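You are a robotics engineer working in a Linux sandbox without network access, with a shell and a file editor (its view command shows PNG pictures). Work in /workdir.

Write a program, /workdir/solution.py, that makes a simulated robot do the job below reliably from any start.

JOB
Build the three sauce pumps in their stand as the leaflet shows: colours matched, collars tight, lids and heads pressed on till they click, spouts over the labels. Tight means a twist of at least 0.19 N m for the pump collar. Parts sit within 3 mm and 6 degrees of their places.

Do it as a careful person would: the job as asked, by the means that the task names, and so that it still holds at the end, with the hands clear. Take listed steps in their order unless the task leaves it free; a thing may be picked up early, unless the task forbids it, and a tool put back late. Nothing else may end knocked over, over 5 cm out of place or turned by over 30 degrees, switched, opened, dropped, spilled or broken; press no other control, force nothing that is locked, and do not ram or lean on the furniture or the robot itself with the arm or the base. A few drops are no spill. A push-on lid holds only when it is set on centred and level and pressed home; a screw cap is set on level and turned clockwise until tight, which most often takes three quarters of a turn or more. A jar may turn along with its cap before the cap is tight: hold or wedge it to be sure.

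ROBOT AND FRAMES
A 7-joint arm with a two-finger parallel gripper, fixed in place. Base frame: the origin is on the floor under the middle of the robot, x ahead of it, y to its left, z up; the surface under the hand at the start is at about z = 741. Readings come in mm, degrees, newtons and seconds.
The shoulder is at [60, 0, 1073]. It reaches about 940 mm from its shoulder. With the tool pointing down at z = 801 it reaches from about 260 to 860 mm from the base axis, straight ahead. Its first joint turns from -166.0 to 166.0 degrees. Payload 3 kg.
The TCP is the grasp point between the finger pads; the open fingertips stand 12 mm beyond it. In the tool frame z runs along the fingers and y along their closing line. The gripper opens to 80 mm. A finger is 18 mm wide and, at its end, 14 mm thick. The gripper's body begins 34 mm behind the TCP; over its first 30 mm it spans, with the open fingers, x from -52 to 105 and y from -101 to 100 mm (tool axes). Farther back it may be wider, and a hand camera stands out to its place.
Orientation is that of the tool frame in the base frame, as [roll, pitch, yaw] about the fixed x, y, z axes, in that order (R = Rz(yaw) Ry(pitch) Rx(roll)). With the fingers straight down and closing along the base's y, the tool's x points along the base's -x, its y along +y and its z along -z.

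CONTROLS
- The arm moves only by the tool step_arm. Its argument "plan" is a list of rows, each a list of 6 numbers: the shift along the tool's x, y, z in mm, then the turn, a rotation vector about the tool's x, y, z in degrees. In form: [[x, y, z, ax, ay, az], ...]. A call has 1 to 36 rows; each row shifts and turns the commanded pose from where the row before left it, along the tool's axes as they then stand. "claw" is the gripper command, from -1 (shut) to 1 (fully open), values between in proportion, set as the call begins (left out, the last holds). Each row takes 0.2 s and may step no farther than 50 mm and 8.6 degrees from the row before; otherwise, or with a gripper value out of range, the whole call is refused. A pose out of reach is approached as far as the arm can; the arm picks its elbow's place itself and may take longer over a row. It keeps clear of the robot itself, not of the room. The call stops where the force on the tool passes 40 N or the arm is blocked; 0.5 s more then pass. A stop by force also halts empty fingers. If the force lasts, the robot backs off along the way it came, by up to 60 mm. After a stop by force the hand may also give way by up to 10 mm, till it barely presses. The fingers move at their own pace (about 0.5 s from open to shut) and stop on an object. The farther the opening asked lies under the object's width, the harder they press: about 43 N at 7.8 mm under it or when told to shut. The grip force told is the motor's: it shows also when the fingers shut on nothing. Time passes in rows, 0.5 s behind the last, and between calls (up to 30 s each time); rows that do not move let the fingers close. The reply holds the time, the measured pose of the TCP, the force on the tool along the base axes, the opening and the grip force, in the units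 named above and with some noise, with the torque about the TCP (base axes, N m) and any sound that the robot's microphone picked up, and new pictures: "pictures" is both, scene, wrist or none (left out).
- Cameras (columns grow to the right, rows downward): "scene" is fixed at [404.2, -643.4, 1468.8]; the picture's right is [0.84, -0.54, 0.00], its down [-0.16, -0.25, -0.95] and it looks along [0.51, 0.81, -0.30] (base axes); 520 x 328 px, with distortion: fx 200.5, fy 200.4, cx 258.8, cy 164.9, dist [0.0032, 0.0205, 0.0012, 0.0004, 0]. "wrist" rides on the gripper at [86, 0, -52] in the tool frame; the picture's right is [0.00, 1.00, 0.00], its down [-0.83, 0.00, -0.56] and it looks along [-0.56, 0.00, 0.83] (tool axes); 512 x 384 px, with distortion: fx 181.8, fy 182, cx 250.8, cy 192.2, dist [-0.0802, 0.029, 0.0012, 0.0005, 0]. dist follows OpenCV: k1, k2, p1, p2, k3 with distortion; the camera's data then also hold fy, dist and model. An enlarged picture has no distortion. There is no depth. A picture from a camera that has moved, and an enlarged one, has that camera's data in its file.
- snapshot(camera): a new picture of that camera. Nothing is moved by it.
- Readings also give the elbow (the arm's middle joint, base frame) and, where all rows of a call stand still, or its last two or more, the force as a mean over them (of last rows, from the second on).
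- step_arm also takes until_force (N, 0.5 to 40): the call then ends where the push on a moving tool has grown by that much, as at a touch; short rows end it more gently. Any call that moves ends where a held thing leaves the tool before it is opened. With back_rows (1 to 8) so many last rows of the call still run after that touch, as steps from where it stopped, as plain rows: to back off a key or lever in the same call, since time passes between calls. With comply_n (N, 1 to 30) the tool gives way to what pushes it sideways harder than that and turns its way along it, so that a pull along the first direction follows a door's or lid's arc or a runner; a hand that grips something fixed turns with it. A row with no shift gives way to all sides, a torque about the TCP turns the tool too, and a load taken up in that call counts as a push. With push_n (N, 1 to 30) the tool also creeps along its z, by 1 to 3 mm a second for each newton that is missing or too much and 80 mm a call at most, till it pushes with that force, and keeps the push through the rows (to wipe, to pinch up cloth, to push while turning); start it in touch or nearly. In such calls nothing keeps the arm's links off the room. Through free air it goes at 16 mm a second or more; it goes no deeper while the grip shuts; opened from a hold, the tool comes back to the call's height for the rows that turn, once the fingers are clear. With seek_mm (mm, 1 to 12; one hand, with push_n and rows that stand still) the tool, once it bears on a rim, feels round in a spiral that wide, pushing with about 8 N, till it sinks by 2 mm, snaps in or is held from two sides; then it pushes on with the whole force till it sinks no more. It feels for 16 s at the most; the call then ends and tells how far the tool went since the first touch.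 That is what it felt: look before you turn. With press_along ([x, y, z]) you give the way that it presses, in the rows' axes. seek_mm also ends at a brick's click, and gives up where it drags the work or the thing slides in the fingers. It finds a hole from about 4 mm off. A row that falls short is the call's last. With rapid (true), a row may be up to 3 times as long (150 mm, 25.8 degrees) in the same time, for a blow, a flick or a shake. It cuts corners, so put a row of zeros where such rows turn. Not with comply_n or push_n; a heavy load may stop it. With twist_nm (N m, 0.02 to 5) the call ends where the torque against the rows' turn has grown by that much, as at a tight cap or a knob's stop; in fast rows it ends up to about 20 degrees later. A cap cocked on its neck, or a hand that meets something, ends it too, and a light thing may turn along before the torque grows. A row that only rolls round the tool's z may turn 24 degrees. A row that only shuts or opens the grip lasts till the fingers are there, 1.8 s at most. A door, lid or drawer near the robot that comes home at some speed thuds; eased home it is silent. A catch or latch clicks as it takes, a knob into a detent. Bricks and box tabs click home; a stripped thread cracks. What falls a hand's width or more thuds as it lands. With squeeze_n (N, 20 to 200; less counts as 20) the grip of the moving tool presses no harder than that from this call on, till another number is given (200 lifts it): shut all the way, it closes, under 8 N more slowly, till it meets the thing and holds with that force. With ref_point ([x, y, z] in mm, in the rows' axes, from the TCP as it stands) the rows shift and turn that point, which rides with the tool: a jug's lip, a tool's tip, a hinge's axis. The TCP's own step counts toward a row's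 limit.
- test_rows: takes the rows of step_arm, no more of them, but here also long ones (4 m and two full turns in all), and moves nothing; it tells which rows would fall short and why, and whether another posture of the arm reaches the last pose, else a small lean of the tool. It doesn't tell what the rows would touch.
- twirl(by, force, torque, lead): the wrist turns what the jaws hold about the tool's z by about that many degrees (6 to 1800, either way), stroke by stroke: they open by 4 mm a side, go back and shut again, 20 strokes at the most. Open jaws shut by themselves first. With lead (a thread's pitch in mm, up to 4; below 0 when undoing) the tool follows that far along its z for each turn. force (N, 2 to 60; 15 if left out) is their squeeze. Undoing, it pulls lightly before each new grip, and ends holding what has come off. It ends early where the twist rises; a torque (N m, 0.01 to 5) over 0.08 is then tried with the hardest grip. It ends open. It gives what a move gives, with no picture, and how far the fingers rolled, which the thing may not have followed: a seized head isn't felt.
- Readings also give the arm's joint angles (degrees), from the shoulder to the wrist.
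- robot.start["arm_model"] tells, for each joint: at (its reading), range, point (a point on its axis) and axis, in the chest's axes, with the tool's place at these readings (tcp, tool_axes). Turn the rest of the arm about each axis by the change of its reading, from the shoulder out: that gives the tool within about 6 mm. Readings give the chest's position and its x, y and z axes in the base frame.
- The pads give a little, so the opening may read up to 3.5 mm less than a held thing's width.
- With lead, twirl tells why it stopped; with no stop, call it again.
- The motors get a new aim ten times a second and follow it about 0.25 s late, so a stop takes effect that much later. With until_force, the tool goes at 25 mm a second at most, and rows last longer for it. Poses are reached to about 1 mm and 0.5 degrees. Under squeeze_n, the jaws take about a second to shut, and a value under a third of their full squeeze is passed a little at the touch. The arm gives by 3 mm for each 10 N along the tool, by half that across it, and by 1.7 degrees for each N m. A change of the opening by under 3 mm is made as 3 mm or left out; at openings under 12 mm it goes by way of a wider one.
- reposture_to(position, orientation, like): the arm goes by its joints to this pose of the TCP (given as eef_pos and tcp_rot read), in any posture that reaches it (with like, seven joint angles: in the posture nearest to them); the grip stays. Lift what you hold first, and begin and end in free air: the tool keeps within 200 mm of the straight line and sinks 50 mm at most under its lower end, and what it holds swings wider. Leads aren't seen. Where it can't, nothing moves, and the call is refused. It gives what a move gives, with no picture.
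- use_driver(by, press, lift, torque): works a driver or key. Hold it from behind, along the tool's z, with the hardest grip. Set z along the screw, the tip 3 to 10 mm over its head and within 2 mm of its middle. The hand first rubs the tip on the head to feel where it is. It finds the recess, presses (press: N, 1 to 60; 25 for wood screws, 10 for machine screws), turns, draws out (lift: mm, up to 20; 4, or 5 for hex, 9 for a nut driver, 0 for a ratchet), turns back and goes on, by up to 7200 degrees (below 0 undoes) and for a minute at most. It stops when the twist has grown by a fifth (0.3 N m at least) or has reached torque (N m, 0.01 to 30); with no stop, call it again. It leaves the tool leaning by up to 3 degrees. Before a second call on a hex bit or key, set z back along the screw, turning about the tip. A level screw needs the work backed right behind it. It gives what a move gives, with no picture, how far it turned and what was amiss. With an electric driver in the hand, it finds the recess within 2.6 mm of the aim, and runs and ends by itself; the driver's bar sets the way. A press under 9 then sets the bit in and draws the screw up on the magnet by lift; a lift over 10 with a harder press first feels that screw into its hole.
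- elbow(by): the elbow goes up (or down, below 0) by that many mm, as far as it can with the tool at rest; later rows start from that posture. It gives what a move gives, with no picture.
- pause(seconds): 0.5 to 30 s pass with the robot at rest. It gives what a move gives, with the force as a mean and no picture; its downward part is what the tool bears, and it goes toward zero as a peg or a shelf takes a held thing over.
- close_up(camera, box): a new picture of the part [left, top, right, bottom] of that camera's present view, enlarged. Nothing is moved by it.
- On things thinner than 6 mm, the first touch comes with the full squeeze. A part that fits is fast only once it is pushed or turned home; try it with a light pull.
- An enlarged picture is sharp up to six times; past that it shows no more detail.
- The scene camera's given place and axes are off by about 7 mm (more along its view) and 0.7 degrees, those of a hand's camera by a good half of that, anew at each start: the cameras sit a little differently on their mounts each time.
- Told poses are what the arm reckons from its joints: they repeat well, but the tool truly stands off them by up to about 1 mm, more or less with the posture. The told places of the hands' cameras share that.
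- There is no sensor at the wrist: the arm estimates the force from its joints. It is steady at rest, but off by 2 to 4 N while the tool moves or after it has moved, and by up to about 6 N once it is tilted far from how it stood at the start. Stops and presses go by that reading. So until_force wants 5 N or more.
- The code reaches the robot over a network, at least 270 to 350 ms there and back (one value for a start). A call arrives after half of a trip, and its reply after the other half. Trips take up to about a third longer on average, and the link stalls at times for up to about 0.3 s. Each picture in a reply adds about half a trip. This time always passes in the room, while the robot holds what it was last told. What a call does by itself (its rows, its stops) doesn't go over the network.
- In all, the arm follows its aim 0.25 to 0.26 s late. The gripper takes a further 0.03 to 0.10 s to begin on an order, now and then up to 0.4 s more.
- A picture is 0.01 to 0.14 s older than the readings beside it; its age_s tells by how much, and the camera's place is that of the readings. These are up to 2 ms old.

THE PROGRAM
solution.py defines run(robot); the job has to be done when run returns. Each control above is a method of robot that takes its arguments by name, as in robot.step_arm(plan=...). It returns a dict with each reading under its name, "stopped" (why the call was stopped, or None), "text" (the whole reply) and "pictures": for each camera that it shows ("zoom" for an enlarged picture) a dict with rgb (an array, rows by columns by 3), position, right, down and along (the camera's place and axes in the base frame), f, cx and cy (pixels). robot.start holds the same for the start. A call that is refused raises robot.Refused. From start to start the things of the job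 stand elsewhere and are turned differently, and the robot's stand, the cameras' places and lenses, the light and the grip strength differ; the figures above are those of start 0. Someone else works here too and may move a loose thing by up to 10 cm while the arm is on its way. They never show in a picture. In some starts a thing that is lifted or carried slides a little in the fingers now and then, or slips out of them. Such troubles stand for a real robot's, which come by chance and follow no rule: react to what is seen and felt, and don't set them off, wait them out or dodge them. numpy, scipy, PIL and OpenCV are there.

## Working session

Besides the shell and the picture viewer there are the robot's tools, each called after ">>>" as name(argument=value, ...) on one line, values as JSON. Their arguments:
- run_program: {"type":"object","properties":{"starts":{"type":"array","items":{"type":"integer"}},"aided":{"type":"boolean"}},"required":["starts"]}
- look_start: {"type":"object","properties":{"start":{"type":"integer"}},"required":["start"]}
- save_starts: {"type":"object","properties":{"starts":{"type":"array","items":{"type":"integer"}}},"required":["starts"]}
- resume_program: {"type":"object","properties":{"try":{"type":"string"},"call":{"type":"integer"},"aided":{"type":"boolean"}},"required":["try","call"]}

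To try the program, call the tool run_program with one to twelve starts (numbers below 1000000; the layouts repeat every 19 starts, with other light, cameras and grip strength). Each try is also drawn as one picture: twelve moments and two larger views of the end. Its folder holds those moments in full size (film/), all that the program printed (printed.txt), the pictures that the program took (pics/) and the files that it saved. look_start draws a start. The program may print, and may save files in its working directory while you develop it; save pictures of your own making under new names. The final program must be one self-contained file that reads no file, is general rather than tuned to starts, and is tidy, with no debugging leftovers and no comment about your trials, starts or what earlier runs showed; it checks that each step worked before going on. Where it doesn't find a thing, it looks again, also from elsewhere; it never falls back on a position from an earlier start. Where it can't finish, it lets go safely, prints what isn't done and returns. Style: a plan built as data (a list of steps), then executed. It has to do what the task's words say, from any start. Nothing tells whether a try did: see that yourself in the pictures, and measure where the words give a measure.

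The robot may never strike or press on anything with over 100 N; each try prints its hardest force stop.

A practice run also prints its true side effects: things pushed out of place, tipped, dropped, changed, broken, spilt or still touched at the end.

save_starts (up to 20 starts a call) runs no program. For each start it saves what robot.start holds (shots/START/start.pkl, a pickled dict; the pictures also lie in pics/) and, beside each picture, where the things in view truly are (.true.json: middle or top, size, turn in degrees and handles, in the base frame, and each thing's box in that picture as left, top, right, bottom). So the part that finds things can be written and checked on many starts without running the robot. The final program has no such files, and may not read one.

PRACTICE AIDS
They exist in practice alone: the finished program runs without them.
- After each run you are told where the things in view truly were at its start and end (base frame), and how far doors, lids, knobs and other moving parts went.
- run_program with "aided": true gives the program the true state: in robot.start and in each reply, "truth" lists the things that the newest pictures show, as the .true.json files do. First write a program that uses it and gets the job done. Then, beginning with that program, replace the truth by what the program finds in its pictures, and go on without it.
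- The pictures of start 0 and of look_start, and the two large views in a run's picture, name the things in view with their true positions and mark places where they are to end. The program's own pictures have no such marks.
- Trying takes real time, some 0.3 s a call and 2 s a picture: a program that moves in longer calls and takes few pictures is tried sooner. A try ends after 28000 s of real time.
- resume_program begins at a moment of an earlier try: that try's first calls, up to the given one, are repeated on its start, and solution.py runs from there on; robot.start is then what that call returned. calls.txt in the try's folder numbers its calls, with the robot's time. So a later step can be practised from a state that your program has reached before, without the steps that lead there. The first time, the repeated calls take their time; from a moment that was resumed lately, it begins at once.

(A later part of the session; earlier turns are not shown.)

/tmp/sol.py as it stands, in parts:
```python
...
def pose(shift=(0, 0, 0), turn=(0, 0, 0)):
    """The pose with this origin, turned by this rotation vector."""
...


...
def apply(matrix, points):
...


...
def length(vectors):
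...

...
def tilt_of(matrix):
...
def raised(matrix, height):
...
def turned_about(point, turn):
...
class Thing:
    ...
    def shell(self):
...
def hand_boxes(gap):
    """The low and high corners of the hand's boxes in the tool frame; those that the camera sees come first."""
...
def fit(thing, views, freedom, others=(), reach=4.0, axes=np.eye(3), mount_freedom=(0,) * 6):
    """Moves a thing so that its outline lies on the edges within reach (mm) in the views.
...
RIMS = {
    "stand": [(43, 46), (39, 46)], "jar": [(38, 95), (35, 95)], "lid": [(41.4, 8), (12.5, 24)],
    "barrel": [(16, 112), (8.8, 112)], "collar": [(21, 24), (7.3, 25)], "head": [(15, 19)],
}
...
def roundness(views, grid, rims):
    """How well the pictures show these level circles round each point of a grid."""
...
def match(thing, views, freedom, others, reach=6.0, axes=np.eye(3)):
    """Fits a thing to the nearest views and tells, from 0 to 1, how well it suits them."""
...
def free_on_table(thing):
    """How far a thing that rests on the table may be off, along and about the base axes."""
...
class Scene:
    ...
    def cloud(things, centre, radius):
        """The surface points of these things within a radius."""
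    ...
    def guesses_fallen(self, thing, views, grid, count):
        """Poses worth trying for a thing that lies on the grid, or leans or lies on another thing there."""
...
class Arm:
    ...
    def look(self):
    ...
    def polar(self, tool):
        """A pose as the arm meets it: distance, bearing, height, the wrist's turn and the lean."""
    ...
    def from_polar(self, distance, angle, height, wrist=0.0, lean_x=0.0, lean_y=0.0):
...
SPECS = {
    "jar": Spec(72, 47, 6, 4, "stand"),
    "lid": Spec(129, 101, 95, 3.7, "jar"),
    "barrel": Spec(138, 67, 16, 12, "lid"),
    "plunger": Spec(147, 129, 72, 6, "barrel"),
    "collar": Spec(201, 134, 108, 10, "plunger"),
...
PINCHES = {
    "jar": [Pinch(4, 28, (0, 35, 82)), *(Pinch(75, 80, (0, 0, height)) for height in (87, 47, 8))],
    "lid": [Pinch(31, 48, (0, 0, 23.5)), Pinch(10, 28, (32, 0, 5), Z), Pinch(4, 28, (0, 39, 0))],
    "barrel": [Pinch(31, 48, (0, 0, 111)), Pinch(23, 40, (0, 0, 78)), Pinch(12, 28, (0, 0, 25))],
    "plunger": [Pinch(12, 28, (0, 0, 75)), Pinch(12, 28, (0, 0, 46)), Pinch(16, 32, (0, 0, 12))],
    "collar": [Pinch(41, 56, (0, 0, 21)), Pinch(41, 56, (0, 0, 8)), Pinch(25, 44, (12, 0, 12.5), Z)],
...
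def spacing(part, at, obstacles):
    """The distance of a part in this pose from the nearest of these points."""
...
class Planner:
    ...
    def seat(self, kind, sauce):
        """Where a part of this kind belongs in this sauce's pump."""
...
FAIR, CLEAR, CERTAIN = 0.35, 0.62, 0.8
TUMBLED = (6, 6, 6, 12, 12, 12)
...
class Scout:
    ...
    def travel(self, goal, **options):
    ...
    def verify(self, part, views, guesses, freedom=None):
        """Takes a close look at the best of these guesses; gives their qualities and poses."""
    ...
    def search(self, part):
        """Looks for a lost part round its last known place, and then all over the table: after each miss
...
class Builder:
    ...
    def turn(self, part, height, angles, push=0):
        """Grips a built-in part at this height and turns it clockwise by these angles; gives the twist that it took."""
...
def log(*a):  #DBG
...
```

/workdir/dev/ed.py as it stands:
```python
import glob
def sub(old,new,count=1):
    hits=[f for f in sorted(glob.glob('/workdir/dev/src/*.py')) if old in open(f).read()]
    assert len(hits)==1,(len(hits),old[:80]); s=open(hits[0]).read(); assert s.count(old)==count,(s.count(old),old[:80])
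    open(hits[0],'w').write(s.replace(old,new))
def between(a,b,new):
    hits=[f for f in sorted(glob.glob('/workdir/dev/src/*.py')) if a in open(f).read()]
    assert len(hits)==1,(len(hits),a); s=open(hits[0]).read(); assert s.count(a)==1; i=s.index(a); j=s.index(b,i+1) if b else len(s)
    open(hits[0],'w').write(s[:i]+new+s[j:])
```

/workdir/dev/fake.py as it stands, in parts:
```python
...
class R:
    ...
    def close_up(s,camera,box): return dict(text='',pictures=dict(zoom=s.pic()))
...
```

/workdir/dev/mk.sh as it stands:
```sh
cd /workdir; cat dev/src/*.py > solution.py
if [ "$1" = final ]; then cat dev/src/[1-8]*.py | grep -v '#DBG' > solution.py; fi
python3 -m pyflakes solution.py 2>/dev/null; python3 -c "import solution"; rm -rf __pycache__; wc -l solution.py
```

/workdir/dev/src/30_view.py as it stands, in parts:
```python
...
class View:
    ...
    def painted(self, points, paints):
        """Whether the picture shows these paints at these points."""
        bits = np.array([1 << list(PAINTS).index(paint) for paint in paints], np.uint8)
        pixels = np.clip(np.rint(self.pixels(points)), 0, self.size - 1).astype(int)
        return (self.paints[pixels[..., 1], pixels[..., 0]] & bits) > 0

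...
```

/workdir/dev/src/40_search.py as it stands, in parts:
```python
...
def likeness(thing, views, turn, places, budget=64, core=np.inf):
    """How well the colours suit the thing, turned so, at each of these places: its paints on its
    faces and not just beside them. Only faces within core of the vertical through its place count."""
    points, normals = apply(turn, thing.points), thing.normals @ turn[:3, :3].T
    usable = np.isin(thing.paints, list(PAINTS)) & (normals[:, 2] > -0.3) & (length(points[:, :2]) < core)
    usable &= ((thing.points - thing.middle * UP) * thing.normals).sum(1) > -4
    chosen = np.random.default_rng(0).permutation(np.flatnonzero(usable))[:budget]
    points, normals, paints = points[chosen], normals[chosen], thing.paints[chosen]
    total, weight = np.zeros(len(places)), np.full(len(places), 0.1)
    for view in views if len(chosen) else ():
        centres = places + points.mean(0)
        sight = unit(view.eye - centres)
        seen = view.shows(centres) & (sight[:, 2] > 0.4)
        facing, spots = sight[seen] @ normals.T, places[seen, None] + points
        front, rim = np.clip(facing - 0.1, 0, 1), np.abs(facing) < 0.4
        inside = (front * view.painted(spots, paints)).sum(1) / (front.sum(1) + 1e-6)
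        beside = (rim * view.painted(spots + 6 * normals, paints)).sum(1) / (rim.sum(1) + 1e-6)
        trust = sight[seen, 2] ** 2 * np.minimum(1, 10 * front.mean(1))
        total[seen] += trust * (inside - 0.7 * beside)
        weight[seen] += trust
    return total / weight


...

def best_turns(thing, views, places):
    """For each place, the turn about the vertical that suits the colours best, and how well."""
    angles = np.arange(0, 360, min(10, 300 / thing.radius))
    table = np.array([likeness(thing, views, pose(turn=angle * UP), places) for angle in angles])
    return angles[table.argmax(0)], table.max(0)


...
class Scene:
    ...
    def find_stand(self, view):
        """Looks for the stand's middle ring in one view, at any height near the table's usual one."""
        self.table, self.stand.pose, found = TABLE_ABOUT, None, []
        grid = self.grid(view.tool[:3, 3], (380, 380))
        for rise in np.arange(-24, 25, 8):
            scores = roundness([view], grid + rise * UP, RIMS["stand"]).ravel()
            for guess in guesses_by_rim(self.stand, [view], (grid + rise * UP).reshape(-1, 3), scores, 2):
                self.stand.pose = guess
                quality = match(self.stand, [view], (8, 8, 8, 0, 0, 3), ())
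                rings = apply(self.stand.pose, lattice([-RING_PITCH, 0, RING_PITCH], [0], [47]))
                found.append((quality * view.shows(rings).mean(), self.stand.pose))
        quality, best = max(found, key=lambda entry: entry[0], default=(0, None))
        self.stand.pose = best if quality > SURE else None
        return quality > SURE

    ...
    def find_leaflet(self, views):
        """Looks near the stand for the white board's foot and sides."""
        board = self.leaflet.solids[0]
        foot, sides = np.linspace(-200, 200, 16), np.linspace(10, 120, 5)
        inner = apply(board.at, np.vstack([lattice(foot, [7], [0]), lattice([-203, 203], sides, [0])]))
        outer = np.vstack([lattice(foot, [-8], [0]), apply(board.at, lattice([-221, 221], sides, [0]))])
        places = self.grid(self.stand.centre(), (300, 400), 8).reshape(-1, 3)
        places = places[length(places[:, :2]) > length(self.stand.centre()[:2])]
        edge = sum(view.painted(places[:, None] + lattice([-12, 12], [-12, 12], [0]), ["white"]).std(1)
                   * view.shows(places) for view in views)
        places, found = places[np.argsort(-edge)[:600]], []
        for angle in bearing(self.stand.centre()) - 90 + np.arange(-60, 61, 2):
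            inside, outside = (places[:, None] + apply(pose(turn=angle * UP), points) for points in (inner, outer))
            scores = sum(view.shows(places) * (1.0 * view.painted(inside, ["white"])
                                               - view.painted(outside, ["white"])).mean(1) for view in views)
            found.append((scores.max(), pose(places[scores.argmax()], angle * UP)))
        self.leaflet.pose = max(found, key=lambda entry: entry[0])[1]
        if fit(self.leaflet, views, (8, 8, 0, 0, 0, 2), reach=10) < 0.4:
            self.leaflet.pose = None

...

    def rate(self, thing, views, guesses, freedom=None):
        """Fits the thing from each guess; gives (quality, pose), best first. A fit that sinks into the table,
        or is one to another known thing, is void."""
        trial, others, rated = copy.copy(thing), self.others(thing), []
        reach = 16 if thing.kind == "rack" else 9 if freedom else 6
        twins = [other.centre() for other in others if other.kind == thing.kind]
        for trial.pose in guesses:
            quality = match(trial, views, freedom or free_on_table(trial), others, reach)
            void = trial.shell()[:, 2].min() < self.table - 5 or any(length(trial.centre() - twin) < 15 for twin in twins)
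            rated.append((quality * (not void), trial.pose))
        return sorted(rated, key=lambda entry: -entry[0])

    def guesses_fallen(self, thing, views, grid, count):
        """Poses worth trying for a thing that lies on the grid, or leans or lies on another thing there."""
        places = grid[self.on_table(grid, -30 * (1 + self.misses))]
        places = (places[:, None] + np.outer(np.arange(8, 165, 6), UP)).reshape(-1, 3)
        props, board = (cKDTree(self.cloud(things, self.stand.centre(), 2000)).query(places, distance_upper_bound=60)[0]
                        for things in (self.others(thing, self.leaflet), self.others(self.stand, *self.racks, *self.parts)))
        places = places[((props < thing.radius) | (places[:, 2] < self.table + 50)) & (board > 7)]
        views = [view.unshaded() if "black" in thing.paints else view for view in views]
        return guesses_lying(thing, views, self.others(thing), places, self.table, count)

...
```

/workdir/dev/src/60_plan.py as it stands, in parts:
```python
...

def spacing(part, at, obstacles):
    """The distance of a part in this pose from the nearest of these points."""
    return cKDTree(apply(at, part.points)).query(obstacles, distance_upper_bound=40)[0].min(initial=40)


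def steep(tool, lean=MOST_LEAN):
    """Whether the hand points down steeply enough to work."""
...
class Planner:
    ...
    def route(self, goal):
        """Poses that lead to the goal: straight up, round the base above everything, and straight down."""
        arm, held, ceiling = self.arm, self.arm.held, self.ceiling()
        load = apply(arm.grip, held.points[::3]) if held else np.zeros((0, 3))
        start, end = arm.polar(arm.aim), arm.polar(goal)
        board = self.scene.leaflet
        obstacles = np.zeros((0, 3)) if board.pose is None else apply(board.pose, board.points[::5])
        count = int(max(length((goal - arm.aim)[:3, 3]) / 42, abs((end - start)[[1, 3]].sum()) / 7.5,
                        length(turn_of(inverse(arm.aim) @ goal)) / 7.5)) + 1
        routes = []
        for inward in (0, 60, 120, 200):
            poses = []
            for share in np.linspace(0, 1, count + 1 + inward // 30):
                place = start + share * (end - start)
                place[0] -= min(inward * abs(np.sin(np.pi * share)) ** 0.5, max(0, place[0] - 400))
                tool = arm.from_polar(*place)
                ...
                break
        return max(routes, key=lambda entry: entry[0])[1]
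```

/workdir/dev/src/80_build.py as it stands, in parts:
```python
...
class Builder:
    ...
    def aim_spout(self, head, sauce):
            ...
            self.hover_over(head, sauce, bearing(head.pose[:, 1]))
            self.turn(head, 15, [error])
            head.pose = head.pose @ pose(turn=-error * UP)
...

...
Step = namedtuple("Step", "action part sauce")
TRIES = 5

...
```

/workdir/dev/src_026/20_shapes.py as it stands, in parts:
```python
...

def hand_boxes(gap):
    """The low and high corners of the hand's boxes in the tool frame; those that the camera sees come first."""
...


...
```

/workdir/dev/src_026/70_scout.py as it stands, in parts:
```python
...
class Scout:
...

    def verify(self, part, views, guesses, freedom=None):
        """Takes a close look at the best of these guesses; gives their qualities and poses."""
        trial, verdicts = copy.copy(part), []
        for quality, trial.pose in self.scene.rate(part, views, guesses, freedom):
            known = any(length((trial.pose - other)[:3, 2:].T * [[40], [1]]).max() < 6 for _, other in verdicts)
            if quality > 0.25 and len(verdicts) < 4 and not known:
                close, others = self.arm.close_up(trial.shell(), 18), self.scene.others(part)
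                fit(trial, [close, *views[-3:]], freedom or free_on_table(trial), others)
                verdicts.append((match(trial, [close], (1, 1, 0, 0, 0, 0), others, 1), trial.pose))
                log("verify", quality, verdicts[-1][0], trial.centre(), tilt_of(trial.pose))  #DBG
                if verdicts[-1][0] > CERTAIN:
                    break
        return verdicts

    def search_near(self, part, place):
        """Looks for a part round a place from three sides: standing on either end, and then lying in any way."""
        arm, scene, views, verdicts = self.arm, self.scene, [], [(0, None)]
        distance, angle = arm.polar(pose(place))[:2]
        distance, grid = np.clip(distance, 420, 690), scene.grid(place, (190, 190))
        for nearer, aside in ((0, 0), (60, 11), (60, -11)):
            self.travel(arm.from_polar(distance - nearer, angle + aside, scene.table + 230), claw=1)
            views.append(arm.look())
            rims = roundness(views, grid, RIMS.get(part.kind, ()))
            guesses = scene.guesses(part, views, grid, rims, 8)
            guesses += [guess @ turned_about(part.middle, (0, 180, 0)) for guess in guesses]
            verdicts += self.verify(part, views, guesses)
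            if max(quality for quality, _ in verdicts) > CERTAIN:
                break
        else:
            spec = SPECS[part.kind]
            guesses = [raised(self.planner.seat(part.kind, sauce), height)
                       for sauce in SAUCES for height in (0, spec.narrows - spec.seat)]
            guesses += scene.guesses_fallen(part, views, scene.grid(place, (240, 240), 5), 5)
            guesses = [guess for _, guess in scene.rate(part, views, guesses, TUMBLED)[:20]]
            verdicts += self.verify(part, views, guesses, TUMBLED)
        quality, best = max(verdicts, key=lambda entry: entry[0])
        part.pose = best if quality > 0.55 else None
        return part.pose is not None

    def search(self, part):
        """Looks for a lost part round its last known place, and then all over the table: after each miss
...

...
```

View /workdir/v/a.png

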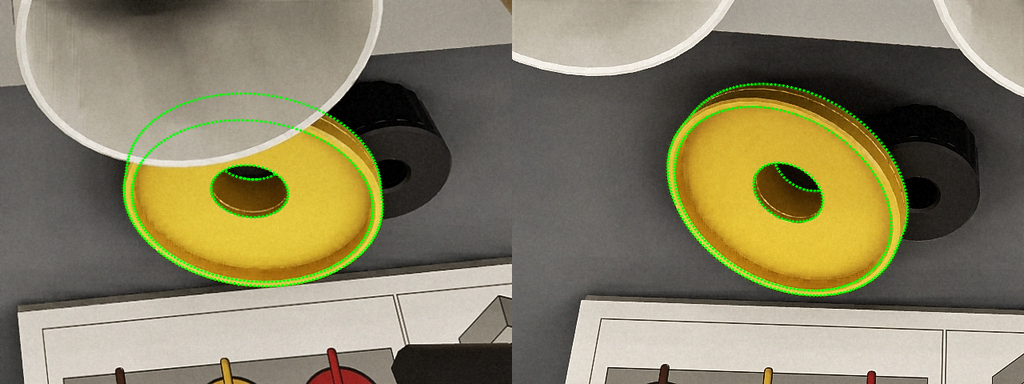

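```bash
cd /workdir/dev && cat > p.py <<'E'
from ed import *
between("    def rate(self, thing, views","    def guesses_fallen(",'''    def credit(self, thing, at):
        """How far this pose of a thing can be believed: not if it sinks into the table or is that of another
        known thing, and less if nothing bears it."""
        centre, gap = apply(at, thing.middle), apply(at, thing.points)[:, 2].min() - self.table
        if gap < -5 or any(other.kind == thing.kind and length(other.centre() - centre) < 15 for other in self.others(thing)):
            return 0.0
        return 1.0 if gap < 5 or spacing(thing, at, self.cloud(self.others(thing), centre, 90)) < 7 else 0.75

    def rate(self, thing, views, guesses, freedom=None):
        """Fits the thing from each guess; gives (quality, pose), best first."""
        trial, others, rated = copy.copy(thing), self.others(thing), []
        reach = 16 if thing.kind == "rack" else 9 if freedom else 6
        for trial.pose in guesses:
            quality = match(trial, views, freedom or free_on_table(trial), others, reach)
            rated.append((quality * self.credit(thing, trial.pose), trial.pose))
        return sorted(rated, key=lambda entry: -entry[0])

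''')
s='''def spacing(part, at, obstacles):
    """The distance of a part in this pose from the nearest of these points."""
    return cKDTree(apply(at, part.points)).query(obstacles, distance_upper_bound=40)[0].min(initial=40)


'''
sub(s,'')
sub("def hand_boxes(gap):",s.replace("spacing(part","room_round(thing").replace("a part in","a thing in").replace("part.points","thing.points").replace("these points.","these points, up to 40.")+"def hand_boxes(gap):")
import re
for f in ('40_search','60_plan'):
    f=f'/workdir/dev/src/{f}.py'; t=open(f).read(); open(f,'w').write(re.sub(r'\bspacing\(','room_round(',t))
between("    def verify(self, part","    def search(self, part)",'''    def verify(self, part, views, guesses, freedom=None):
        """Takes close looks at the best of these guesses; gives their qualities and poses."""
        trial, verdicts = copy.copy(part), []
        for quality, trial.pose in self.scene.rate(part, views, guesses, freedom):
            known = any(length((trial.pose - other)[:3, 2:].T * [[40], [1]]).max() < 6 for _, other in verdicts)
            if quality > 0.25 and len(verdicts) < (2 if best_of(verdicts)[0] > CERTAIN else 5) and not known:
                close, others = self.arm.close_up(trial.shell(), 18), self.scene.others(part)
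                fit(trial, [close, *views[-3:]], freedom or free_on_table(trial), others)
                sharp = match(trial, [close], (1, 1, 0, 0, 0, 0), others, 1)
                verdicts.append((sharp * self.scene.credit(part, trial.pose), trial.pose))
                log("verify", quality, verdicts[-1][0], trial.centre(), tilt_of(trial.pose))  #DBG
        return verdicts

    def look_at(self, place, farther=0, aside=0):
        """A view of a place from over it, or from so much farther out and so many degrees aside."""
        distance, angle = self.arm.polar(pose(place))[:2]
        self.travel(self.arm.from_polar(np.clip(distance, 400, 690) + farther, angle + aside, self.scene.table + 230), claw=1)
        return self.arm.look()

    def search_near(self, part, place):
        """Looks for a part round a place from three sides: standing on either end, and then lying in any way."""
        scene, spec, views, verdicts = self.scene, SPECS[part.kind], [], []
        grid = scene.grid(place, (190, 190))
        for farther, aside in ((0, 0), (-60, 11), (-60, -11)):
            views.append(self.look_at(place, farther, aside))
            guesses = scene.guesses(part, views, grid, roundness(views, grid, RIMS.get(part.kind, ())), 8)
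            verdicts += self.verify(part, views, guesses + [at @ turned_about(part.middle, (0, 180, 0)) for at in guesses])
            if best_of(verdicts)[0] > CERTAIN:
                break
        else:
            guesses = scene.guesses_fallen(part, views, scene.grid(place, (240, 240), 5), 5)
            guesses += [raised(self.planner.seat(part.kind, sauce), height)
                        for sauce in SAUCES for height in (0, spec.narrows - spec.seat)]
            guesses = [guess for _, guess in scene.rate(part, views, guesses, TUMBLED)[:30]]
            views.append(self.look_at(apply(guesses[0], part.middle), 40))
            verdicts += self.verify(part, views, guesses, TUMBLED)
        quality, best = best_of(verdicts)
        part.pose = best if quality > 0.55 else None
        return part.pose is not None

''')
sub('''def best_turns(thing''','''def best_of(rated):
    """The best of these pairs of a score and a finding."""
    return max(rated, key=lambda entry: entry[0], default=(0, None))


def best_turns(thing''')
sub("quality, best = max(found, key=lambda entry: entry[0], default=(0, None))","quality, best = best_of(found)")
sub("self.leaflet.pose = max(found, key=lambda entry: entry[0])[1]","self.leaflet.pose = best_of(found)[1]")
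sub("return max(routes, key=lambda entry: entry[0])[1]","return best_of(routes)[1]")
sub("TRIES = 5","TRIES = 6")
sub("self.turn(head, 15, [error])",'self.turn(head, PINCHES["head"][0].point[Z], [error])')
E
python p.py; sh mk.sh; cat fake.py | head -40; time python fake.py 15 | tail -3
```

```text
1995 solution.py
# dry run: a kinematic stand-in that checks the code paths for crashes
from off import *
import os
n=int(sys.argv[1]); os.makedirs(f'/tmp/fk{n}',exist_ok=True); os.chdir(f'/tmp/fk{n}'); P=load(n) if 0 else None
st=pickle.load(open('/workdir/shots/0/start.pkl','rb'))
class R:
    Refused=ValueError
    def __init__(s):
        s.start=st; s.T=pose(st['eef_pos'])@DOWN; s.C=inverse(s.T)@camera_of(st['pictures']['wrist']); s.gap=80; s.rows=0; s.b=None
    def pic(s):
        C=s.T@s.C; return dict(st['pictures']['wrist'],position=C[:3,3],right=C[:3,0],down=C[:3,1],along=C[:3,2])
    def snapshot(s,camera): return dict(text='',pictures=dict(wrist=s.pic()))
    def close_up(s,camera,box): return dict(text='',pictures=dict(zoom=s.pic()))
    def step_arm(s,plan,claw=None,until_force=0,**k):
        assert 1<=len(plan)<=36
        for r in plan:
            assert length(r[:3])<=50 and (length(r[3:])<=8.6 or (abs(r[5])<=24 and length(r[3:5])<1e-9 and length(r[:2])<1e-9)),r
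            s.T=s.T@pose(r[:3],r[3:]); s.rows+=1
            a=sol._S['arm']
            if not a.reaches(s.T): sol.log('UNREACH',a.polar(s.T),a.stretch(s.T))
        if claw is not None: s.gap=40*(claw+1) if claw>-1 else s.w
        return dict(st,eef_pos=s.T[:3,3].round(1),tcp_rot=Rotation.from_matrix(s.T[:3,:3]).as_euler('xyz',degrees=True).round(1),finger_gap=s.gap,gripper_force=40*(s.gap==getattr(s,"w",0)),ft_torque=[0,0,.4*(s.gap==41)],ft_force=[0,0,20],text='heard: snap'*(until_force==22))
r=R()
def survey(s):
    sc=scene(n); s.scene.table,s.scene.top=sc.table,sc.top
    for a,b in zip([s.scene.stand,s.scene.leaflet,*s.scene.racks,*s.scene.parts],[sc.stand,sc.leaflet,*sc.racks,*sc.parts]): a.pose=b.pose
sol.Scout.survey=survey; sol.fit=lambda *a,**k:.9; sol.match=lambda *a,**k:.9; sol.coloured=lambda *a:1
pk=sol.Builder.approach
def pick(s,part,seat=None): g=pk(s,part,seat); r.w=g.pinch.width; return g
sol.Builder.approach=pick
tl=sol.Builder.thread_left; sol.Builder.thread_left=lambda *a:0*tl(*a); sol.FAULTS=0
sol.run(r); print(r.rows,sol._S['calls'])
The three pumps are built.
1819 447
real	0m9.221s
user	0m9.183s
sys	0m0.291s
```

```bash
cd /workdir/dev && sed -i 's/^FAULTS = .*#DBG/FAULTS = 3  #DBG/' src/96_fault.py && sh mk.sh && cat rep2.sh
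```

```text
1995 solution.py
for d in /workdir/runs/$1_*; do echo "== $(basename $d)"; awk '/STEP/{s=$4" "$5} (/PRINT/&&!/Not done|Setback: the held/){n=$1; $1=""; $2=""; sub(/Setback: /,""); sub(/ +/,""); if ($0==last) c++; else { if (c>1) printf "x%d", c; c=1; if (s!=ls) printf "\n  %s: ", s; else printf "; "; printf "%d %s", n, substr($0,1,62)}; last=$0; ls=s} END{if (c>1) printf "x%d", c; print ""}' $d/log.txt | sed -E 's/(the )?(tomato|mustard|barbecue) (jar|lid|head)/\3/g; s/there is no room to grip/NOROOM/g; s/needs a new grip/regrip/g; s/FAULT drop/DROP/g' | grep -v '^$'; done
```

>>> run_program(starts=[1,2,4,6,9,10,12,16], aided=true)

```text
start 1: the program ran to its end; ended at 992 s after 687 calls; force stops 0; side effects: none; picture: runs/027_start1/film.png
truly, at the start (base frame, mm): sauce stand middle [541.0, 507.0, 759.0], turned -63.0 degrees; tomato jar middle [310.0, 833.0, 783.0], turned -9.0 degrees; pump barrel middle [182.0, 429.0, 793.0], turned 12.0 degrees; pump plunger middle [521.0, 186.0, 788.0], turned -57.0 degrees; mustard jar middle [260.0, 593.0, 783.0], turned -42.0 degrees; pump barrel middle [354.0, 340.0, 793.0], turned -35.0 degrees; pump plunger middle [554.0, 135.0, 788.0], turned -57.0 degrees; barbecue jar middle [166.0, 652.0, 783.0], turned -178.0 degrees; pump barrel middle [385.0, 696.0, 793.0], turned 57.0 degrees; pump plunger middle [587.0, 85.0, 788.0], turned -57.0 degrees; tomato jar lid middle [689.0, 24.0, 748.0], turned 150.0 degrees; pump collar middle [383.0, 413.0, 748.0], turned -48.0 degrees; tomato pump head middle [419.0, 272.0, 747.0], turned 56.0 degrees; mustard jar lid middle [725.0, 297.0, 748.0], turned -38.0 degrees; pump collar middle [615.0, 230.0, 748.0], turned -145.0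 degrees; mustard pump head middle [320.0, 502.0, 747.0], turned -127.0 degrees
truly, at the end (base frame, mm): sauce stand middle [541.0, 507.0, 759.0], turned -63.0 degrees; tomato jar middle [332.0, 912.0, 783.0], turned -10.0 degrees; pump plunger middle [592.0, 411.0, 854.0], turned 164.0 degrees; mustard jar middle [541.0, 509.0, 789.0], turned 161.0 degrees; barbecue jar middle [592.0, 411.0, 789.0], turned -30.0 degrees; pump barrel middle [385.0, 696.0, 793.0], turned 57.0 degrees; pump collar middle [383.0, 413.0, 748.0], turned -48.0 degrees; tomato pump head middle [419.0, 272.0, 747.0], turned 56.0 degrees; mustard jar lid middle [541.0, 509.0, 843.0], turned -179.0 degrees; pump collar middle [541.0, 509.0, 856.0], turned 93.0 degrees; mustard pump head middle [520.0, 498.0, 902.0], turned -62.0 degrees; barbecue jar lid middle [592.0, 411.0, 843.0], turned -67.0 degrees; pump collar middle [592.0, 411.0, 856.0], turned 132.0 degrees; barbecue pump head middle [427.0, 731.0, 747.0], turned 54.0 degrees; barrel drying block middle [232.0, 461.0, 751.0], turned -42.0 degrees; sauce pump leaflet middle [645.0, 750.0, 869.0], turned -40.0 degrees

start 2: the program ran to its end; ended at 3036 s after 1273 calls; force stops 0; side effects: none; picture: runs/027_start2/film.png
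truly, at the start (base frame, mm): sauce stand middle [503.0, 525.0, 761.0], turned -53.0 degrees; tomato jar middle [126.0, 789.0, 785.0], turned 130.0 degrees; pump barrel middle [96.0, 421.0, 794.0], turned -29.0 degrees; pump plunger middle [441.0, 194.0, 790.0], turned -50.0 degrees; mustard jar middle [4.0, 678.0, 785.0], turned -47.0 degrees; pump barrel middle [181.0, 381.0, 794.0], turned -48.0 degrees; pump plunger middle [480.0, 148.0, 790.0], turned -50.0 degrees; barbecue jar middle [273.0, 763.0, 785.0], turned -116.0 degrees; pump barrel middle [102.0, 663.0, 794.0], turned -174.0 degrees; pump plunger middle [518.0, 103.0, 790.0], turned -50.0 degrees; tomato jar lid middle [556.0, 230.0, 750.0], turned -45.0 degrees; pump collar middle [317.0, 512.0, 750.0], turned -138.0 degrees; tomato pump head middle [286.0, 368.0, 749.0], turned 130.0 degrees; mustard jar lid middle [344.0, 253.0, 750.0], turned 124.0 degrees; pump collar middle [262.0, 629.0, 750.0], turned 7.0 degrees; mustard pump head middle [477.0, 305.0, 749.0], turned 163.0 degrees
truly, at the end (base frame, mm): sauce stand middle [504.0, 525.0, 761.0], turned -53.0 degrees; tomato jar middle [438.0, 615.0, 791.0], turned -79.0 degrees; pump plunger middle [441.0, 194.0, 790.0], turned -50.0 degrees; mustard jar middle [504.0, 526.0, 791.0], turned 96.0 degrees; pump barrel middle [181.0, 381.0, 794.0], turned -48.0 degrees; barbecue jar middle [568.0, 437.0, 791.0], turned -132.0 degrees; pump plunger middle [438.0, 616.0, 856.0], turned 178.0 degrees; tomato jar lid middle [438.0, 615.0, 845.0], turned 180.0 degrees; pump collar middle [317.0, 512.0, 750.0], turned -138.0 degrees; tomato pump head middle [223.0, 650.0, 748.0], turned -99.0 degrees; mustard jar lid middle [504.0, 526.0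, 845.0], turned -34.0 degrees; pump collar middle [438.0, 615.0, 858.0], turned -171.0 degrees; mustard pump head middle [486.0, 513.0, 904.0], turned -54.0 degrees; barbecue jar lid middle [704.0, 329.0, 750.0], turned 21.0 degrees; pump collar middle [504.0, 526.0, 858.0], turned 20.0 degrees; barbecue pump head middle [376.0, 424.0, 749.0], turned 21.0 degrees

start 4: the program ran to its end; ended at 3002 s after 1377 calls; force stops 0; side effects: pump plunger barbecue on the floor; picture: runs/027_start4/film.png
truly, at the start (base frame, mm): sauce stand middle [340.0, 483.0, 768.0], turned -44.0 degrees; tomato jar middle [10.0, 686.0, 792.0], turned 101.0 degrees; pump barrel middle [157.0, 486.0, 802.0], turned 126.0 degrees; pump plunger middle [339.0, 209.0, 797.0], turned -50.0 degrees; mustard jar middle [103.0, 584.0, 792.0], turned 75.0 degrees; pump barrel middle [3.0, 441.0, 802.0], turned 106.0 degrees; pump plunger middle [378.0, 163.0, 797.0], turned -50.0 degrees; barbecue jar middle [157.0, 840.0, 792.0], turned 127.0 degrees; pump barrel middle [203.0, 403.0, 802.0], turned -159.0 degrees; pump plunger middle [416.0, 117.0, 797.0], turned -50.0 degrees; tomato jar lid middle [460.0, 230.0, 757.0], turned -48.0 degrees; pump collar middle [483.0, 544.0, 757.0], turned -112.0 degrees; tomato pump head middle [423.0, 574.0, 756.0], turned 137.0 degrees; mustard jar lid middle [561.0, 308.0, 757.0], turned -51.0 degrees; pump collar middle [362.0, 316.0, 757.0], turned 136.0 degrees; mustard pump head middle [548.0, 116.0, 756.0], turned 119.0 degrees
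truly, at the end (base frame, mm): sauce stand middle [340.0, 483.0, 768.0], turned -44.0 degrees; tomato jar middle [260.0, 561.0, 798.0], turned 91.0 degrees; pump barrel middle [157.0, 486.0, 802.0], turned 126.0 degrees; pump plunger middle [339.0, 209.0, 797.0], turned -50.0 degrees; mustard jar middle [340.0, 484.0, 798.0], turned -117.0 degrees; pump plunger middle [340.0, 485.0, 863.0], turned 178.0 degrees; barbecue jar middle [-178.0, 684.0, 783.0], turned -70.0 degrees; pump barrel middle [259.0, 561.0, 817.0], turned -157.0 degrees; tomato jar lid middle [260.0, 561.0, 852.0], turned 167.0 degrees; pump collar middle [483.0, 544.0, 757.0], turned -112.0 degrees; tomato pump head middle [423.0, 574.0, 756.0], turned 137.0 degrees; mustard jar lid middle [340.0, 484.0, 852.0], turned 162.0 degrees; pump collar middle [362.0, 316.0, 757.0], turned 136.0 degrees; mustard pump head middle [323.0, 468.0, 910.0], turned -44.0 degrees; barbecue jar lid middle [653.0, 241.0, 757.0], turned 147.0 degrees; pump collar middle [340.0, 484.0, 865.0], turned -24.0 degrees

start 6: the program ran to its end; ended at 1054 s after 682 calls; force stops 0; side effects: none; picture: runs/027_start6/film.png
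truly, at the start (base frame, mm): sauce stand middle [384.0, 508.0, 773.0], turned -48.0 degrees; tomato jar middle [101.0, 801.0, 797.0], turned 29.0 degrees; pump barrel middle [278.0, 353.0, 806.0], turned -178.0 degrees; pump plunger middle [342.0, 261.0, 802.0], turned -63.0 degrees; mustard jar middle [135.0, 658.0, 797.0], turned 179.0 degrees; pump barrel middle [379.0, 761.0, 806.0], turned -67.0 degrees; pump plunger middle [369.0, 207.0, 802.0], turned -63.0 degrees; barbecue jar middle [257.0, 792.0, 797.0], turned -20.0 degrees; pump barrel middle [32.0, 512.0, 806.0], turned 167.0 degrees; pump plunger middle [396.0, 154.0, 802.0], turned -63.0 degrees; tomato jar lid middle [493.0, 249.0, 762.0], turned 136.0 degrees; pump collar middle [524.0, 572.0, 762.0], turned 119.0 degrees; tomato pump head middle [207.0, 467.0, 760.0], turned 148.0 degrees; mustard jar lid middle [597.0, 367.0, 762.0], turned 128.0 degrees; pump collar middle [325.0, 405.0, 762.0], turned -67.0 degrees; mustard pump head middle [208.0, 383.0, 760.0], turned -38.0 degrees
truly, at the end (base frame, mm): sauce stand middle [384.0, 508.0, 773.0], turned -48.0 degrees; tomato jar middle [310.0, 591.0, 803.0], turned -77.0 degrees; pump plunger middle [311.0, 591.0, 868.0], turned 96.0 degrees; mustard jar middle [384.0, 510.0, 803.0], turned -10.0 degrees; pump barrel middle [458.0, 428.0, 822.0], turned 78.0 degrees; pump plunger middle [458.0, 427.0, 868.0], turned 127.0 degrees; barbecue jar middle [458.0, 428.0, 803.0], turned 141.0 degrees; pump plunger middle [384.0, 509.0, 868.0], turned -165.0 degrees; tomato jar lid middle [310.0, 591.0, 857.0], turned -20.0 degrees; pump collar middle [310.0, 591.0, 870.0], turned -53.0 degrees; tomato pump head middle [294.0, 575.0,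 915.0], turned -47.0 degrees; mustard jar lid middle [384.0, 510.0, 857.0], turned -16.0 degrees; pump collar middle [458.0, 428.0, 870.0], turned 76.0 degrees; mustard pump head middle [367.0, 494.0, 915.0], turned -48.0 degrees; barbecue jar lid middle [458.0, 428.0, 857.0], turned -121.0 degrees; pump collar middle [384.0, 510.0, 870.0], turned 118.0 degrees
The three pumps are built.

start 9: the program ran to its end; ended at 1821 s after 1080 calls; force stops 0; side effects: none; picture: runs/027_start9/film.png
truly, at the start (base frame, mm): sauce stand middle [546.0, 441.0, 763.0], turned -51.0 degrees; tomato jar middle [499.0, 683.0, 787.0], turned 36.0 degrees; pump barrel middle [188.0, 473.0, 796.0], turned -106.0 degrees; pump plunger middle [471.0, 216.0, 792.0], turned -50.0 degrees; mustard jar middle [314.0, 718.0, 787.0], turned 101.0 degrees; pump barrel middle [163.0, 675.0, 796.0], turned 157.0 degrees; pump plunger middle [509.0, 170.0, 792.0], turned -50.0 degrees; barbecue jar middle [608.0, 553.0, 787.0], turned -49.0 degrees; pump barrel middle [313.0, 544.0, 796.0], turned -9.0 degrees; pump plunger middle [548.0, 124.0, 792.0], turned -50.0 degrees; tomato jar lid middle [628.0, 172.0, 752.0], turned -141.0 degrees; pump collar middle [665.0, 459.0, 752.0], turned 155.0 degrees; tomato pump head middle [317.0, 309.0, 750.0], turned -149.0 degrees; mustard jar lid middle [738.0, 287.0, 752.0], turned 97.0 degrees; pump collar middle [352.0, 372.0, 752.0], turned -25.0 degrees; mustard pump head middle [409.0, 271.0, 750.0], turned -42.0 degrees
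truly, at the end (base frame, mm): sauce stand middle [546.0, 441.0, 763.0], turned -51.0 degrees; tomato jar middle [477.0, 528.0, 793.0], turned -145.0 degrees; pump plunger middle [471.0, 216.0, 792.0], turned -50.0 degrees; mustard jar middle [546.0, 442.0, 793.0], turned -79.0 degrees; pump plunger middle [546.0, 443.0, 858.0], turned 143.0 degrees; barbecue jar middle [710.0, 30.0, 778.0], turned 87.0 degrees; pump barrel middle [313.0, 544.0, 796.0], turned -9.0 degrees; tomato jar lid middle [477.0, 528.0, 847.0], turned 26.0 degrees; pump collar middle [665.0, 458.0, 752.0], turned 155.0 degrees; tomato pump head middle [459.0, 514.0, 905.0], turned -51.0 degrees; mustard jar lid middle [546.0, 442.0, 847.0], turned -160.0 degrees; pump collar middle [546.0, 442.0, 860.0], turned 163.0 degrees; mustard pump head middle [259.0, 720.0, 750.0], turned 0.0 degrees; barbecue jar lid middle [863.0, 134.0, 752.0], turned 29.0 degrees; pump collar middle [477.0, 528.0, 860.0], turned -8.0 degrees; barbecue pump head middle [533.0, 278.0, 750.0], turned 71.0 degrees

start 10: the program ran to its end; ended at 2899 s after 1408 calls; force stops 0; side effects: none; picture: runs/027_start10/film.png
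truly, at the start (base frame, mm): sauce stand middle [583.0, 286.0, 772.0], turned -88.0 degrees; tomato jar middle [549.0, 767.0, 796.0], turned 117.0 degrees; pump barrel middle [436.0, 408.0, 805.0], turned -142.0 degrees; pump plunger middle [335.0, 90.0, 801.0], turned -78.0 degrees; mustard jar middle [452.0, 523.0, 796.0], turned 19.0 degrees; pump barrel middle [289.0, 480.0, 805.0], turned 179.0 degrees; pump plunger middle [347.0, 31.0, 801.0], turned -78.0 degrees; barbecue jar middle [697.0, 540.0, 796.0], turned 130.0 degrees; pump barrel middle [349.0, 690.0, 805.0], turned -3.0 degrees; pump plunger middle [359.0, -27.0, 801.0], turned -78.0 degrees; tomato jar lid middle [376.0, -137.0, 761.0], turned -49.0 degrees; pump collar middle [453.0, 237.0, 761.0], turned 17.0 degrees; tomato pump head middle [348.0, 286.0, 759.0], turned -80.0 degrees; mustard jar lid middle [506.0, -50.0, 761.0], turned 76.0 degrees; pump collar middle [472.0, 332.0, 761.0], turned 59.0 degrees; mustard pump head middle [462.0, 163.0, 759.0], turned -98.0 degrees
truly, at the end (base frame, mm): sauce stand middle [583.0, 286.0, 772.0], turned -88.0 degrees; tomato jar middle [578.0, 397.0, 802.0], turned 160.0 degrees; pump barrel middle [436.0, 408.0, 805.0], turned -142.0 degrees; pump plunger middle [490.0, 181.0, 756.0], turned 26.0 degrees; mustard jar middle [583.0, 285.0, 802.0], turned -9.0 degrees; pump barrel middle [583.0, 285.0, 821.0], turned 136.0 degrees; barbecue jar middle [587.0, 177.0, 802.0], turned -103.0 degrees; pump barrel middle [587.0, 178.0, 821.0], turned 123.0 degrees; pump plunger middle [359.0, -28.0, 801.0], turned -78.0 degrees; tomato jar lid middle [376.0, -137.0, 761.0], turned -49.0 degrees; pump collar middle [587.0, 177.0, 869.0],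 turned 178.0 degrees; tomato pump head middle [348.0, 286.0, 759.0], turned -80.0 degrees; mustard jar lid middle [583.0, 285.0, 856.0], turned 108.0 degrees; pump collar middle [472.0, 332.0, 761.0], turned 59.0 degrees; mustard pump head middle [457.0, 159.0, 759.0], turned -101.0 degrees; barbecue jar lid middle [587.0, 177.0, 856.0], turned -75.0 degrees

start 12: the program ran to its end; ended at 2707 s after 1128 calls; force stops 1, the hardest at 140 N; side effects: none; picture: runs/027_start12/film.png
truly, at the start (base frame, mm): sauce stand middle [517.0, 463.0, 773.0], turned -36.0 degrees; tomato jar middle [119.0, 647.0, 797.0], turned -18.0 degrees; pump barrel middle [295.0, 686.0, 806.0], turned -114.0 degrees; pump plunger middle [553.0, 225.0, 802.0], turned -37.0 degrees; mustard jar middle [255.0, 599.0, 797.0], turned -37.0 degrees; pump barrel middle [96.0, 465.0, 806.0], turned -165.0 degrees; pump plunger middle [601.0, 188.0, 802.0], turned -37.0 degrees; barbecue jar middle [472.0, 672.0, 797.0], turned -47.0 degrees; pump barrel middle [344.0, 757.0, 806.0], turned 18.0 degrees; pump plunger middle [649.0, 152.0, 802.0], turned -37.0 degrees; tomato jar lid middle [692.0, 266.0, 762.0], turned -177.0 degrees; pump collar middle [460.0, 342.0, 762.0], turned -138.0 degrees; tomato pump head middle [356.0, 394.0, 761.0], turned 33.0 degrees; mustard jar lid middle [813.0, 344.0, 762.0], turned 114.0 degrees; pump collar middle [304.0, 491.0, 762.0], turned 59.0 degrees; mustard pump head middle [625.0, 549.0, 761.0], turned 86.0 degrees
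truly, at the end (base frame, mm): sauce stand middle [518.0, 464.0, 773.0], turned -36.0 degrees; tomato jar middle [429.0, 528.0, 803.0], turned -23.0 degrees; pump plunger middle [607.0, 400.0, 868.0], turned -160.0 degrees; mustard jar middle [517.0, 465.0, 803.0], turned 129.0 degrees; pump barrel middle [96.0, 465.0, 806.0], turned -165.0 degrees; pump plunger middle [517.0, 464.0, 868.0], turned 163.0 degrees; barbecue jar middle [608.0, 399.0, 803.0], turned 163.0 degrees; pump plunger middle [649.0, 152.0, 802.0], turned -37.0 degrees; tomato jar lid middle [692.0, 266.0, 762.0], turned -177.0 degrees; pump collar middle [608.0, 399.0, 870.0], turned 71.0 degrees; tomato pump head middle [356.0, 394.0, 761.0], turned 33.0 degrees; mustard jar lid middle [517.0, 465.0, 857.0], turned -47.0 degrees; pump collar middle [304.0, 491.0, 762.0], turned 59.0 degrees; mustard pump head middle [513.0, 264.0, 760.0], turned 53.0 degrees; barbecue jar lid middle [608.0, 399.0, 857.0], turned 5.0 degrees; pump collar middle [517.0, 465.0, 870.0], turned 46.0 degrees

start 16: the program ran to its end; ended at 5217 s after 2002 calls; force stops 0; side effects: none; picture: runs/027_start16/film.png
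truly, at the start (base frame, mm): sauce stand middle [479.0, 500.0, 756.0], turned -50.0 degrees; tomato jar middle [238.0, 849.0, 780.0], turned -60.0 degrees; pump barrel middle [347.0, 751.0, 789.0], turned -152.0 degrees; pump plunger middle [436.0, 180.0, 785.0], turned -30.0 degrees; mustard jar middle [22.0, 713.0, 780.0], turned -23.0 degrees; pump barrel middle [231.0, 412.0, 789.0], turned -179.0 degrees; pump plunger middle [488.0, 150.0, 785.0], turned -30.0 degrees; barbecue jar middle [263.0, 697.0, 780.0], turned -150.0 degrees; pump barrel middle [137.0, 755.0, 789.0], turned -89.0 degrees; pump plunger middle [540.0, 120.0, 785.0], turned -30.0 degrees; tomato jar lid middle [607.0, 231.0, 745.0], turned -50.0 degrees; pump collar middle [604.0, 554.0, 745.0], turned 27.0 degrees; tomato pump head middle [280.0, 366.0, 744.0], turned -51.0 degrees; mustard jar lid middle [711.0, 340.0, 745.0], turned -38.0 degrees; pump collar middle [551.0, 628.0, 745.0], turned -18.0 degrees; mustard pump head middle [341.0, 319.0, 744.0], turned -169.0 degrees
truly, at the end (base frame, mm): sauce stand middle [479.0, 500.0, 756.0], turned -50.0 degrees; tomato jar middle [408.0, 583.0, 786.0], turned -7.0 degrees; pump barrel middle [408.0, 582.0, 805.0], turned -157.0 degrees; pump plunger middle [552.0, 417.0, 851.0], turned 163.0 degrees; pump plunger middle [488.0, 150.0, 785.0], turned -30.0 degrees; barbecue jar middle [551.0, 417.0, 786.0], turned -20.0 degrees; pump barrel middle [137.0, 755.0, 789.0], turned -89.0 degrees; pump plunger middle [-12.0, 716.0, 741.0], turned -93.0 degrees; tomato jar lid middle [408.0, 583.0, 840.0], turned -10.0 degrees; pump collar middle [604.0, 554.0, 745.0], turned 27.0 degrees; tomato pump head middle [280.0, 366.0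, 744.0], turned -51.0 degrees; mustard jar lid middle [711.0, 340.0, 745.0], turned -38.0 degrees; pump collar middle [551.0, 628.0, 745.0], turned -18.0 degrees; mustard pump head middle [341.0, 319.0, 744.0], turned -169.0 degrees; barbecue jar lid middle [551.0, 417.0, 840.0], turned -85.0 degrees; pump collar middle [551.0, 417.0, 853.0], turned -42.0 degrees
```

```bash
cd /workdir/dev && sed -i 's/^FAULTS = .*#DBG/FAULTS = 0  #DBG/' src/96_fault.py && sh mk.sh && sh rep2.sh 027
```

```text
1995 solution.py
== 027_start1
  jar: 52 NOROOM jarx6
  jar: 88 DROP jar 0 [260.6 593.5 767.9]
  jar: 135 NOROOM jarx6
  barrel barbecue: 228 DROP barrel 3 [352.1 340.3 879.7]
  collar mustard: 327 the mustard pump is not where it was
  head: 484 NOROOM headx12
== 027_start10
  jar: 50 DROP jar 13 [578.4 396.5 850.6]; 88 jar is nowhere to be seenx11
  plunger mustard: 585 DROP plunger 10 [555.2 256.4 892.1]; 646 the plunger is nowhere to be seenx10; 1284 NOROOM the plunger
  collar barbecue: 1296 DROP collar 2 [451.3 237.9 854.0]
== 027_start12
  jar: 72 DROP jar 12 [428.4 528.6 852.8]; 108 jar is nowhere to be seenx11
  lid: 496 DROP lid 4 [776.2 366.9 885.4]
  barrel barbecue: 568 stopped in row 5: the held thing left the tool; the commanded ; 584 DROP barrel 5 [368.6 644.0 893.1]
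  plunger mustard: 620 DROP plunger 3 [600.3 187.8 878.1]
  head: 827 DROP head 21 [518.7 466.0 940.6]; 845 NOROOM headx5; 1005 the fingers missed head; 1030 NOROOM headx5
== 027_start16
  jar: 58 DROP jar 2 [22.0 714.5 832.6]; 107 jar is nowhere to be seenx11
  lid: 601 DROP lid 10 [711.9 98.4 861.7]
  barrel tomato: 636 DROP barrel 0 [348.5 751.3 765.2]
  plunger tomato: 690 DROP plunger 6 [549.4 232.4 876.4]; 743 the plunger regripx3; 825 stopped in row 5: the held thing left the tool; the commanded ; 851 stopped in row 14: the held thing left the tool; the commanded; 942 the plunger regripx2; 1054 the plunger is nowhere to be seen; 1088 stopped in row 5: the held thing left the tool; the commanded ; 1147 the plunger regripx2
  head: 1272 DROP head 25 [498.9 451.0 913.6]; 1326 NOROOM headx2; 1461 head is nowhere to be seen; 1475 NOROOM head; 1542 head is nowhere to be seen; 1598 NOROOM head; 1668 head is nowhere to be seen; 1746 the arm fell short of its aimx2; 1916 head is nowhere to be seenx2
== 027_start2
  jar: 93 DROP jar 14 [569.6 435.6 870.3]; 121 jar is nowhere to be seenx11
  barrel mustard: 537 DROP barrel 7 [219.7 493.6 881.3]
  collar tomato: 609 DROP collar 3 [262.1 629.6 880.8]
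  head: 790 DROP head 2 [267.9 354.3 843.4]; 840 head regripx7; 1123 the fingers missed head; 1192 head regripx3
== 027_start4
  jar: 87 DROP jar 8 [309.1 693.4 881.1]; 169 jar doesn't stay in placex8; 781 stopped in row 3: the held thing left the tool; the commanded ; 821 jar regrip; 831 stopped in row 4: the held thing left the tool; the commanded 
  barrel mustard: 923 DROP barrel 4 [34.4 455.6 888.5]
  plunger tomato: 982 DROP plunger 12 [350.6 454.7 888.7]; 1007 the plunger is nowhere to be seenx11
== 027_start6
  jar: 50 DROP jar 0 [101.3 801.5 782.1]
  lid: 139 DROP lid 2 [597.3 367.3 849.0]
  barrel mustard: 212 DROP barrel 6 [330.5 431.5 892.8]
  plunger barbecue: 301 DROP plunger 10 [457.3 428.9 929.3]
  collar barbecue: 489 DROP collar 1 [324.9 405.2 818.5]
  head: 608 DROP head 5 [246.6 421.4 941.4]
  head: 682 The three pumps are built.
== 027_start9
  jar: 57 DROP jar 6 [619.8 432.5 872.5]; 70 NOROOM jarx5; 190 jar regrip; 197 the arm fell short of its aimx5
  lid: 240 DROP lid 3 [737.0 286.7 873.0]
  plunger tomato: 313 DROP plunger 1 [548.8 124.4 811.9]
  head: 547 DROP head 5 [444.0 309.8 931.9]; 607 head doesn't go inx11
```

```bash
cd /workdir/runs && grep -n "force\|140" 027_start12/log.txt | head -5 | cut -c1-220; echo; grep -v true 027_start1/log.txt | sed -n '1,22p' | cut -c1-150; echo; grep -v true 027_start1/log.txt | grep -A14 -m1 "STEP install barbecue head" | cut -c1-150
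```

```text
154: 515       true mustard jar lid [519.0, 463.0] [878.0, 904.0] yaw 140.00 tilt 1
510:1003    > step_arm ['stopped in row 1: the force on the tool passed its limit at 140 N (the readings are from after the stop); the '] 1.90

  41 calibrated 0.95 [1.2 2.8 -0.0] [0.07 0.15 -0.04] [540.9 507.3 735.6] -62.64
  41 survey r97 r94 j77 j84 j84 l68 l71 l84 b92 b92 b91 p77 p72 p63 c98 c97 c94 h76 h86 h78 True
  41 STEP install tomato jar tomato
  41 grasp 24.50 25.00 1 [841.4 74.5 817.6 58.8 -9.3 -15.4]
  42    > elbow ['out of reach, approached as far as the arm can: row 1'] 80.10
  45 confirm True [310.4 833.7 735.6] [-0.48 -1.0] 0.00
  47 confirm False
  51 verify 0.91 0.99 [332.9 913.2 781.8] 0.00
  52 verify 0.46 0.22 [339.1 927.6 781.8] 0.00
  52 PRINT Setback: there is no room to grip the tomato jar
  56 verify 0.92 1.00 [332.8 913.3 781.8] 0.00
  57 verify 0.45 0.18 [334.1 917.6 781.8] 180.00
  57 PRINT Setback: there is no room to grip the tomato jar
  61 verify 0.92 0.99 [332.6 912.8 781.8] 0.00
  62 verify 0.45 0.19 [333.8 917.0 781.8] 180.00
  62 PRINT Setback: there is no room to grip the tomato jar
  66 verify 0.92 1.00 [332.5 913.2 781.8] 0.00
  67 verify 0.42 0.19 [333.7 917.4 781.8] 180.00
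  67 PRINT Setback: there is no room to grip the tomato jar
  71 verify 0.89 1.00 [332.7 913.4 781.8] 0.00
  72 verify 0.38 0.15 [329.7 897.8 781.8] 0.00
  72 PRINT Setback: there is no room to grip the tomato jar

 484 STEP install barbecue head barbecue
 484 PRINT Setback: there is no room to grip the barbecue head
 488 verify 0.45 0.34 [420.6 730.3 746.6] 180.00
 489 verify 0.44 0.38 [420.0 728.0 746.6] 0.00
 492 verify 0.51 0.05 [417.7 759.8 746.6] 180.00
 493 verify 0.40 0.12 [417.9 732.2 746.6] 180.00
 494 verify 0.40 0.34 [445.1 728.6 746.6] 0.00
 495 verify 0.40 0.39 [448.2 731.2 746.6] 180.00
 496 verify 0.35 0.05 [416.7 753.5 746.6] 0.00
 499 verify 0.68 0.87 [428.0 731.7 746.6] 0.00
 500 verify 0.50 0.38 [427.5 729.0 746.6] 180.00
 500 PRINT Setback: there is no room to grip the barbecue head
 504 verify 0.43 0.26 [420.8 730.6 746.6] 180.00
 505 verify 0.41 0.35 [421.0 731.7 746.6] 0.00
 508 verify 0.61 0.19 [422.4 735.6 746.6] 0.00
```

```bash
cd /workdir/runs && for s in 10 12 2 16; do echo == $s; awk '/FAULT drop .* jar/{f=1} f&&/nowhere/{exit} f' 027_start$s/log.txt | grep verify | sort -k4 -n -r | head -4 | cut -c1-100; done
```

```text
== 10
  62 verify 0.90 0.35 [578.5 398.3 800.5] 1.78
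  88 verify 0.87 0.34 [578.4 398.5 800.5] 1.75
  65 verify 0.34 0.26 [756.2 262.1 782.9] 88.95
  66 verify 0.34 0.12 [600.9 407.8 816.4] 143.48
== 12
  84 verify 0.86 0.36 [429.3 528.3 802.1] 0.96
 106 verify 0.84 0.34 [429.4 527.8 802.3] 0.34
 107 verify 0.37 0.09 [409.4 531.1 804.9] 22.34
 108 verify 0.32 0.04 [396.8 523.5 848.1] 4.28
== 2
 106 verify 0.59 0.32 [570.2 437.6 790.2] 2.44
 105 verify 0.87 0.31 [568.9 438.6 790.2] 2.72
 109 verify 0.46 0.19 [692.1 595.0 810.1] 173.23
 108 verify 0.46 0.13 [576.8 421.8 792.8] 23.87
== 16
  92 verify 0.49 0.10 [727.8 617.6 774.0] 88.99
 103 verify 0.43 0.08 [701.3 634.7 795.6] 138.39
 104 verify 0.37 0.07 [611.1 693.3 793.6] 32.49
  91 verify 0.53 0.07 [728.9 660.7 776.6] 86.56
```

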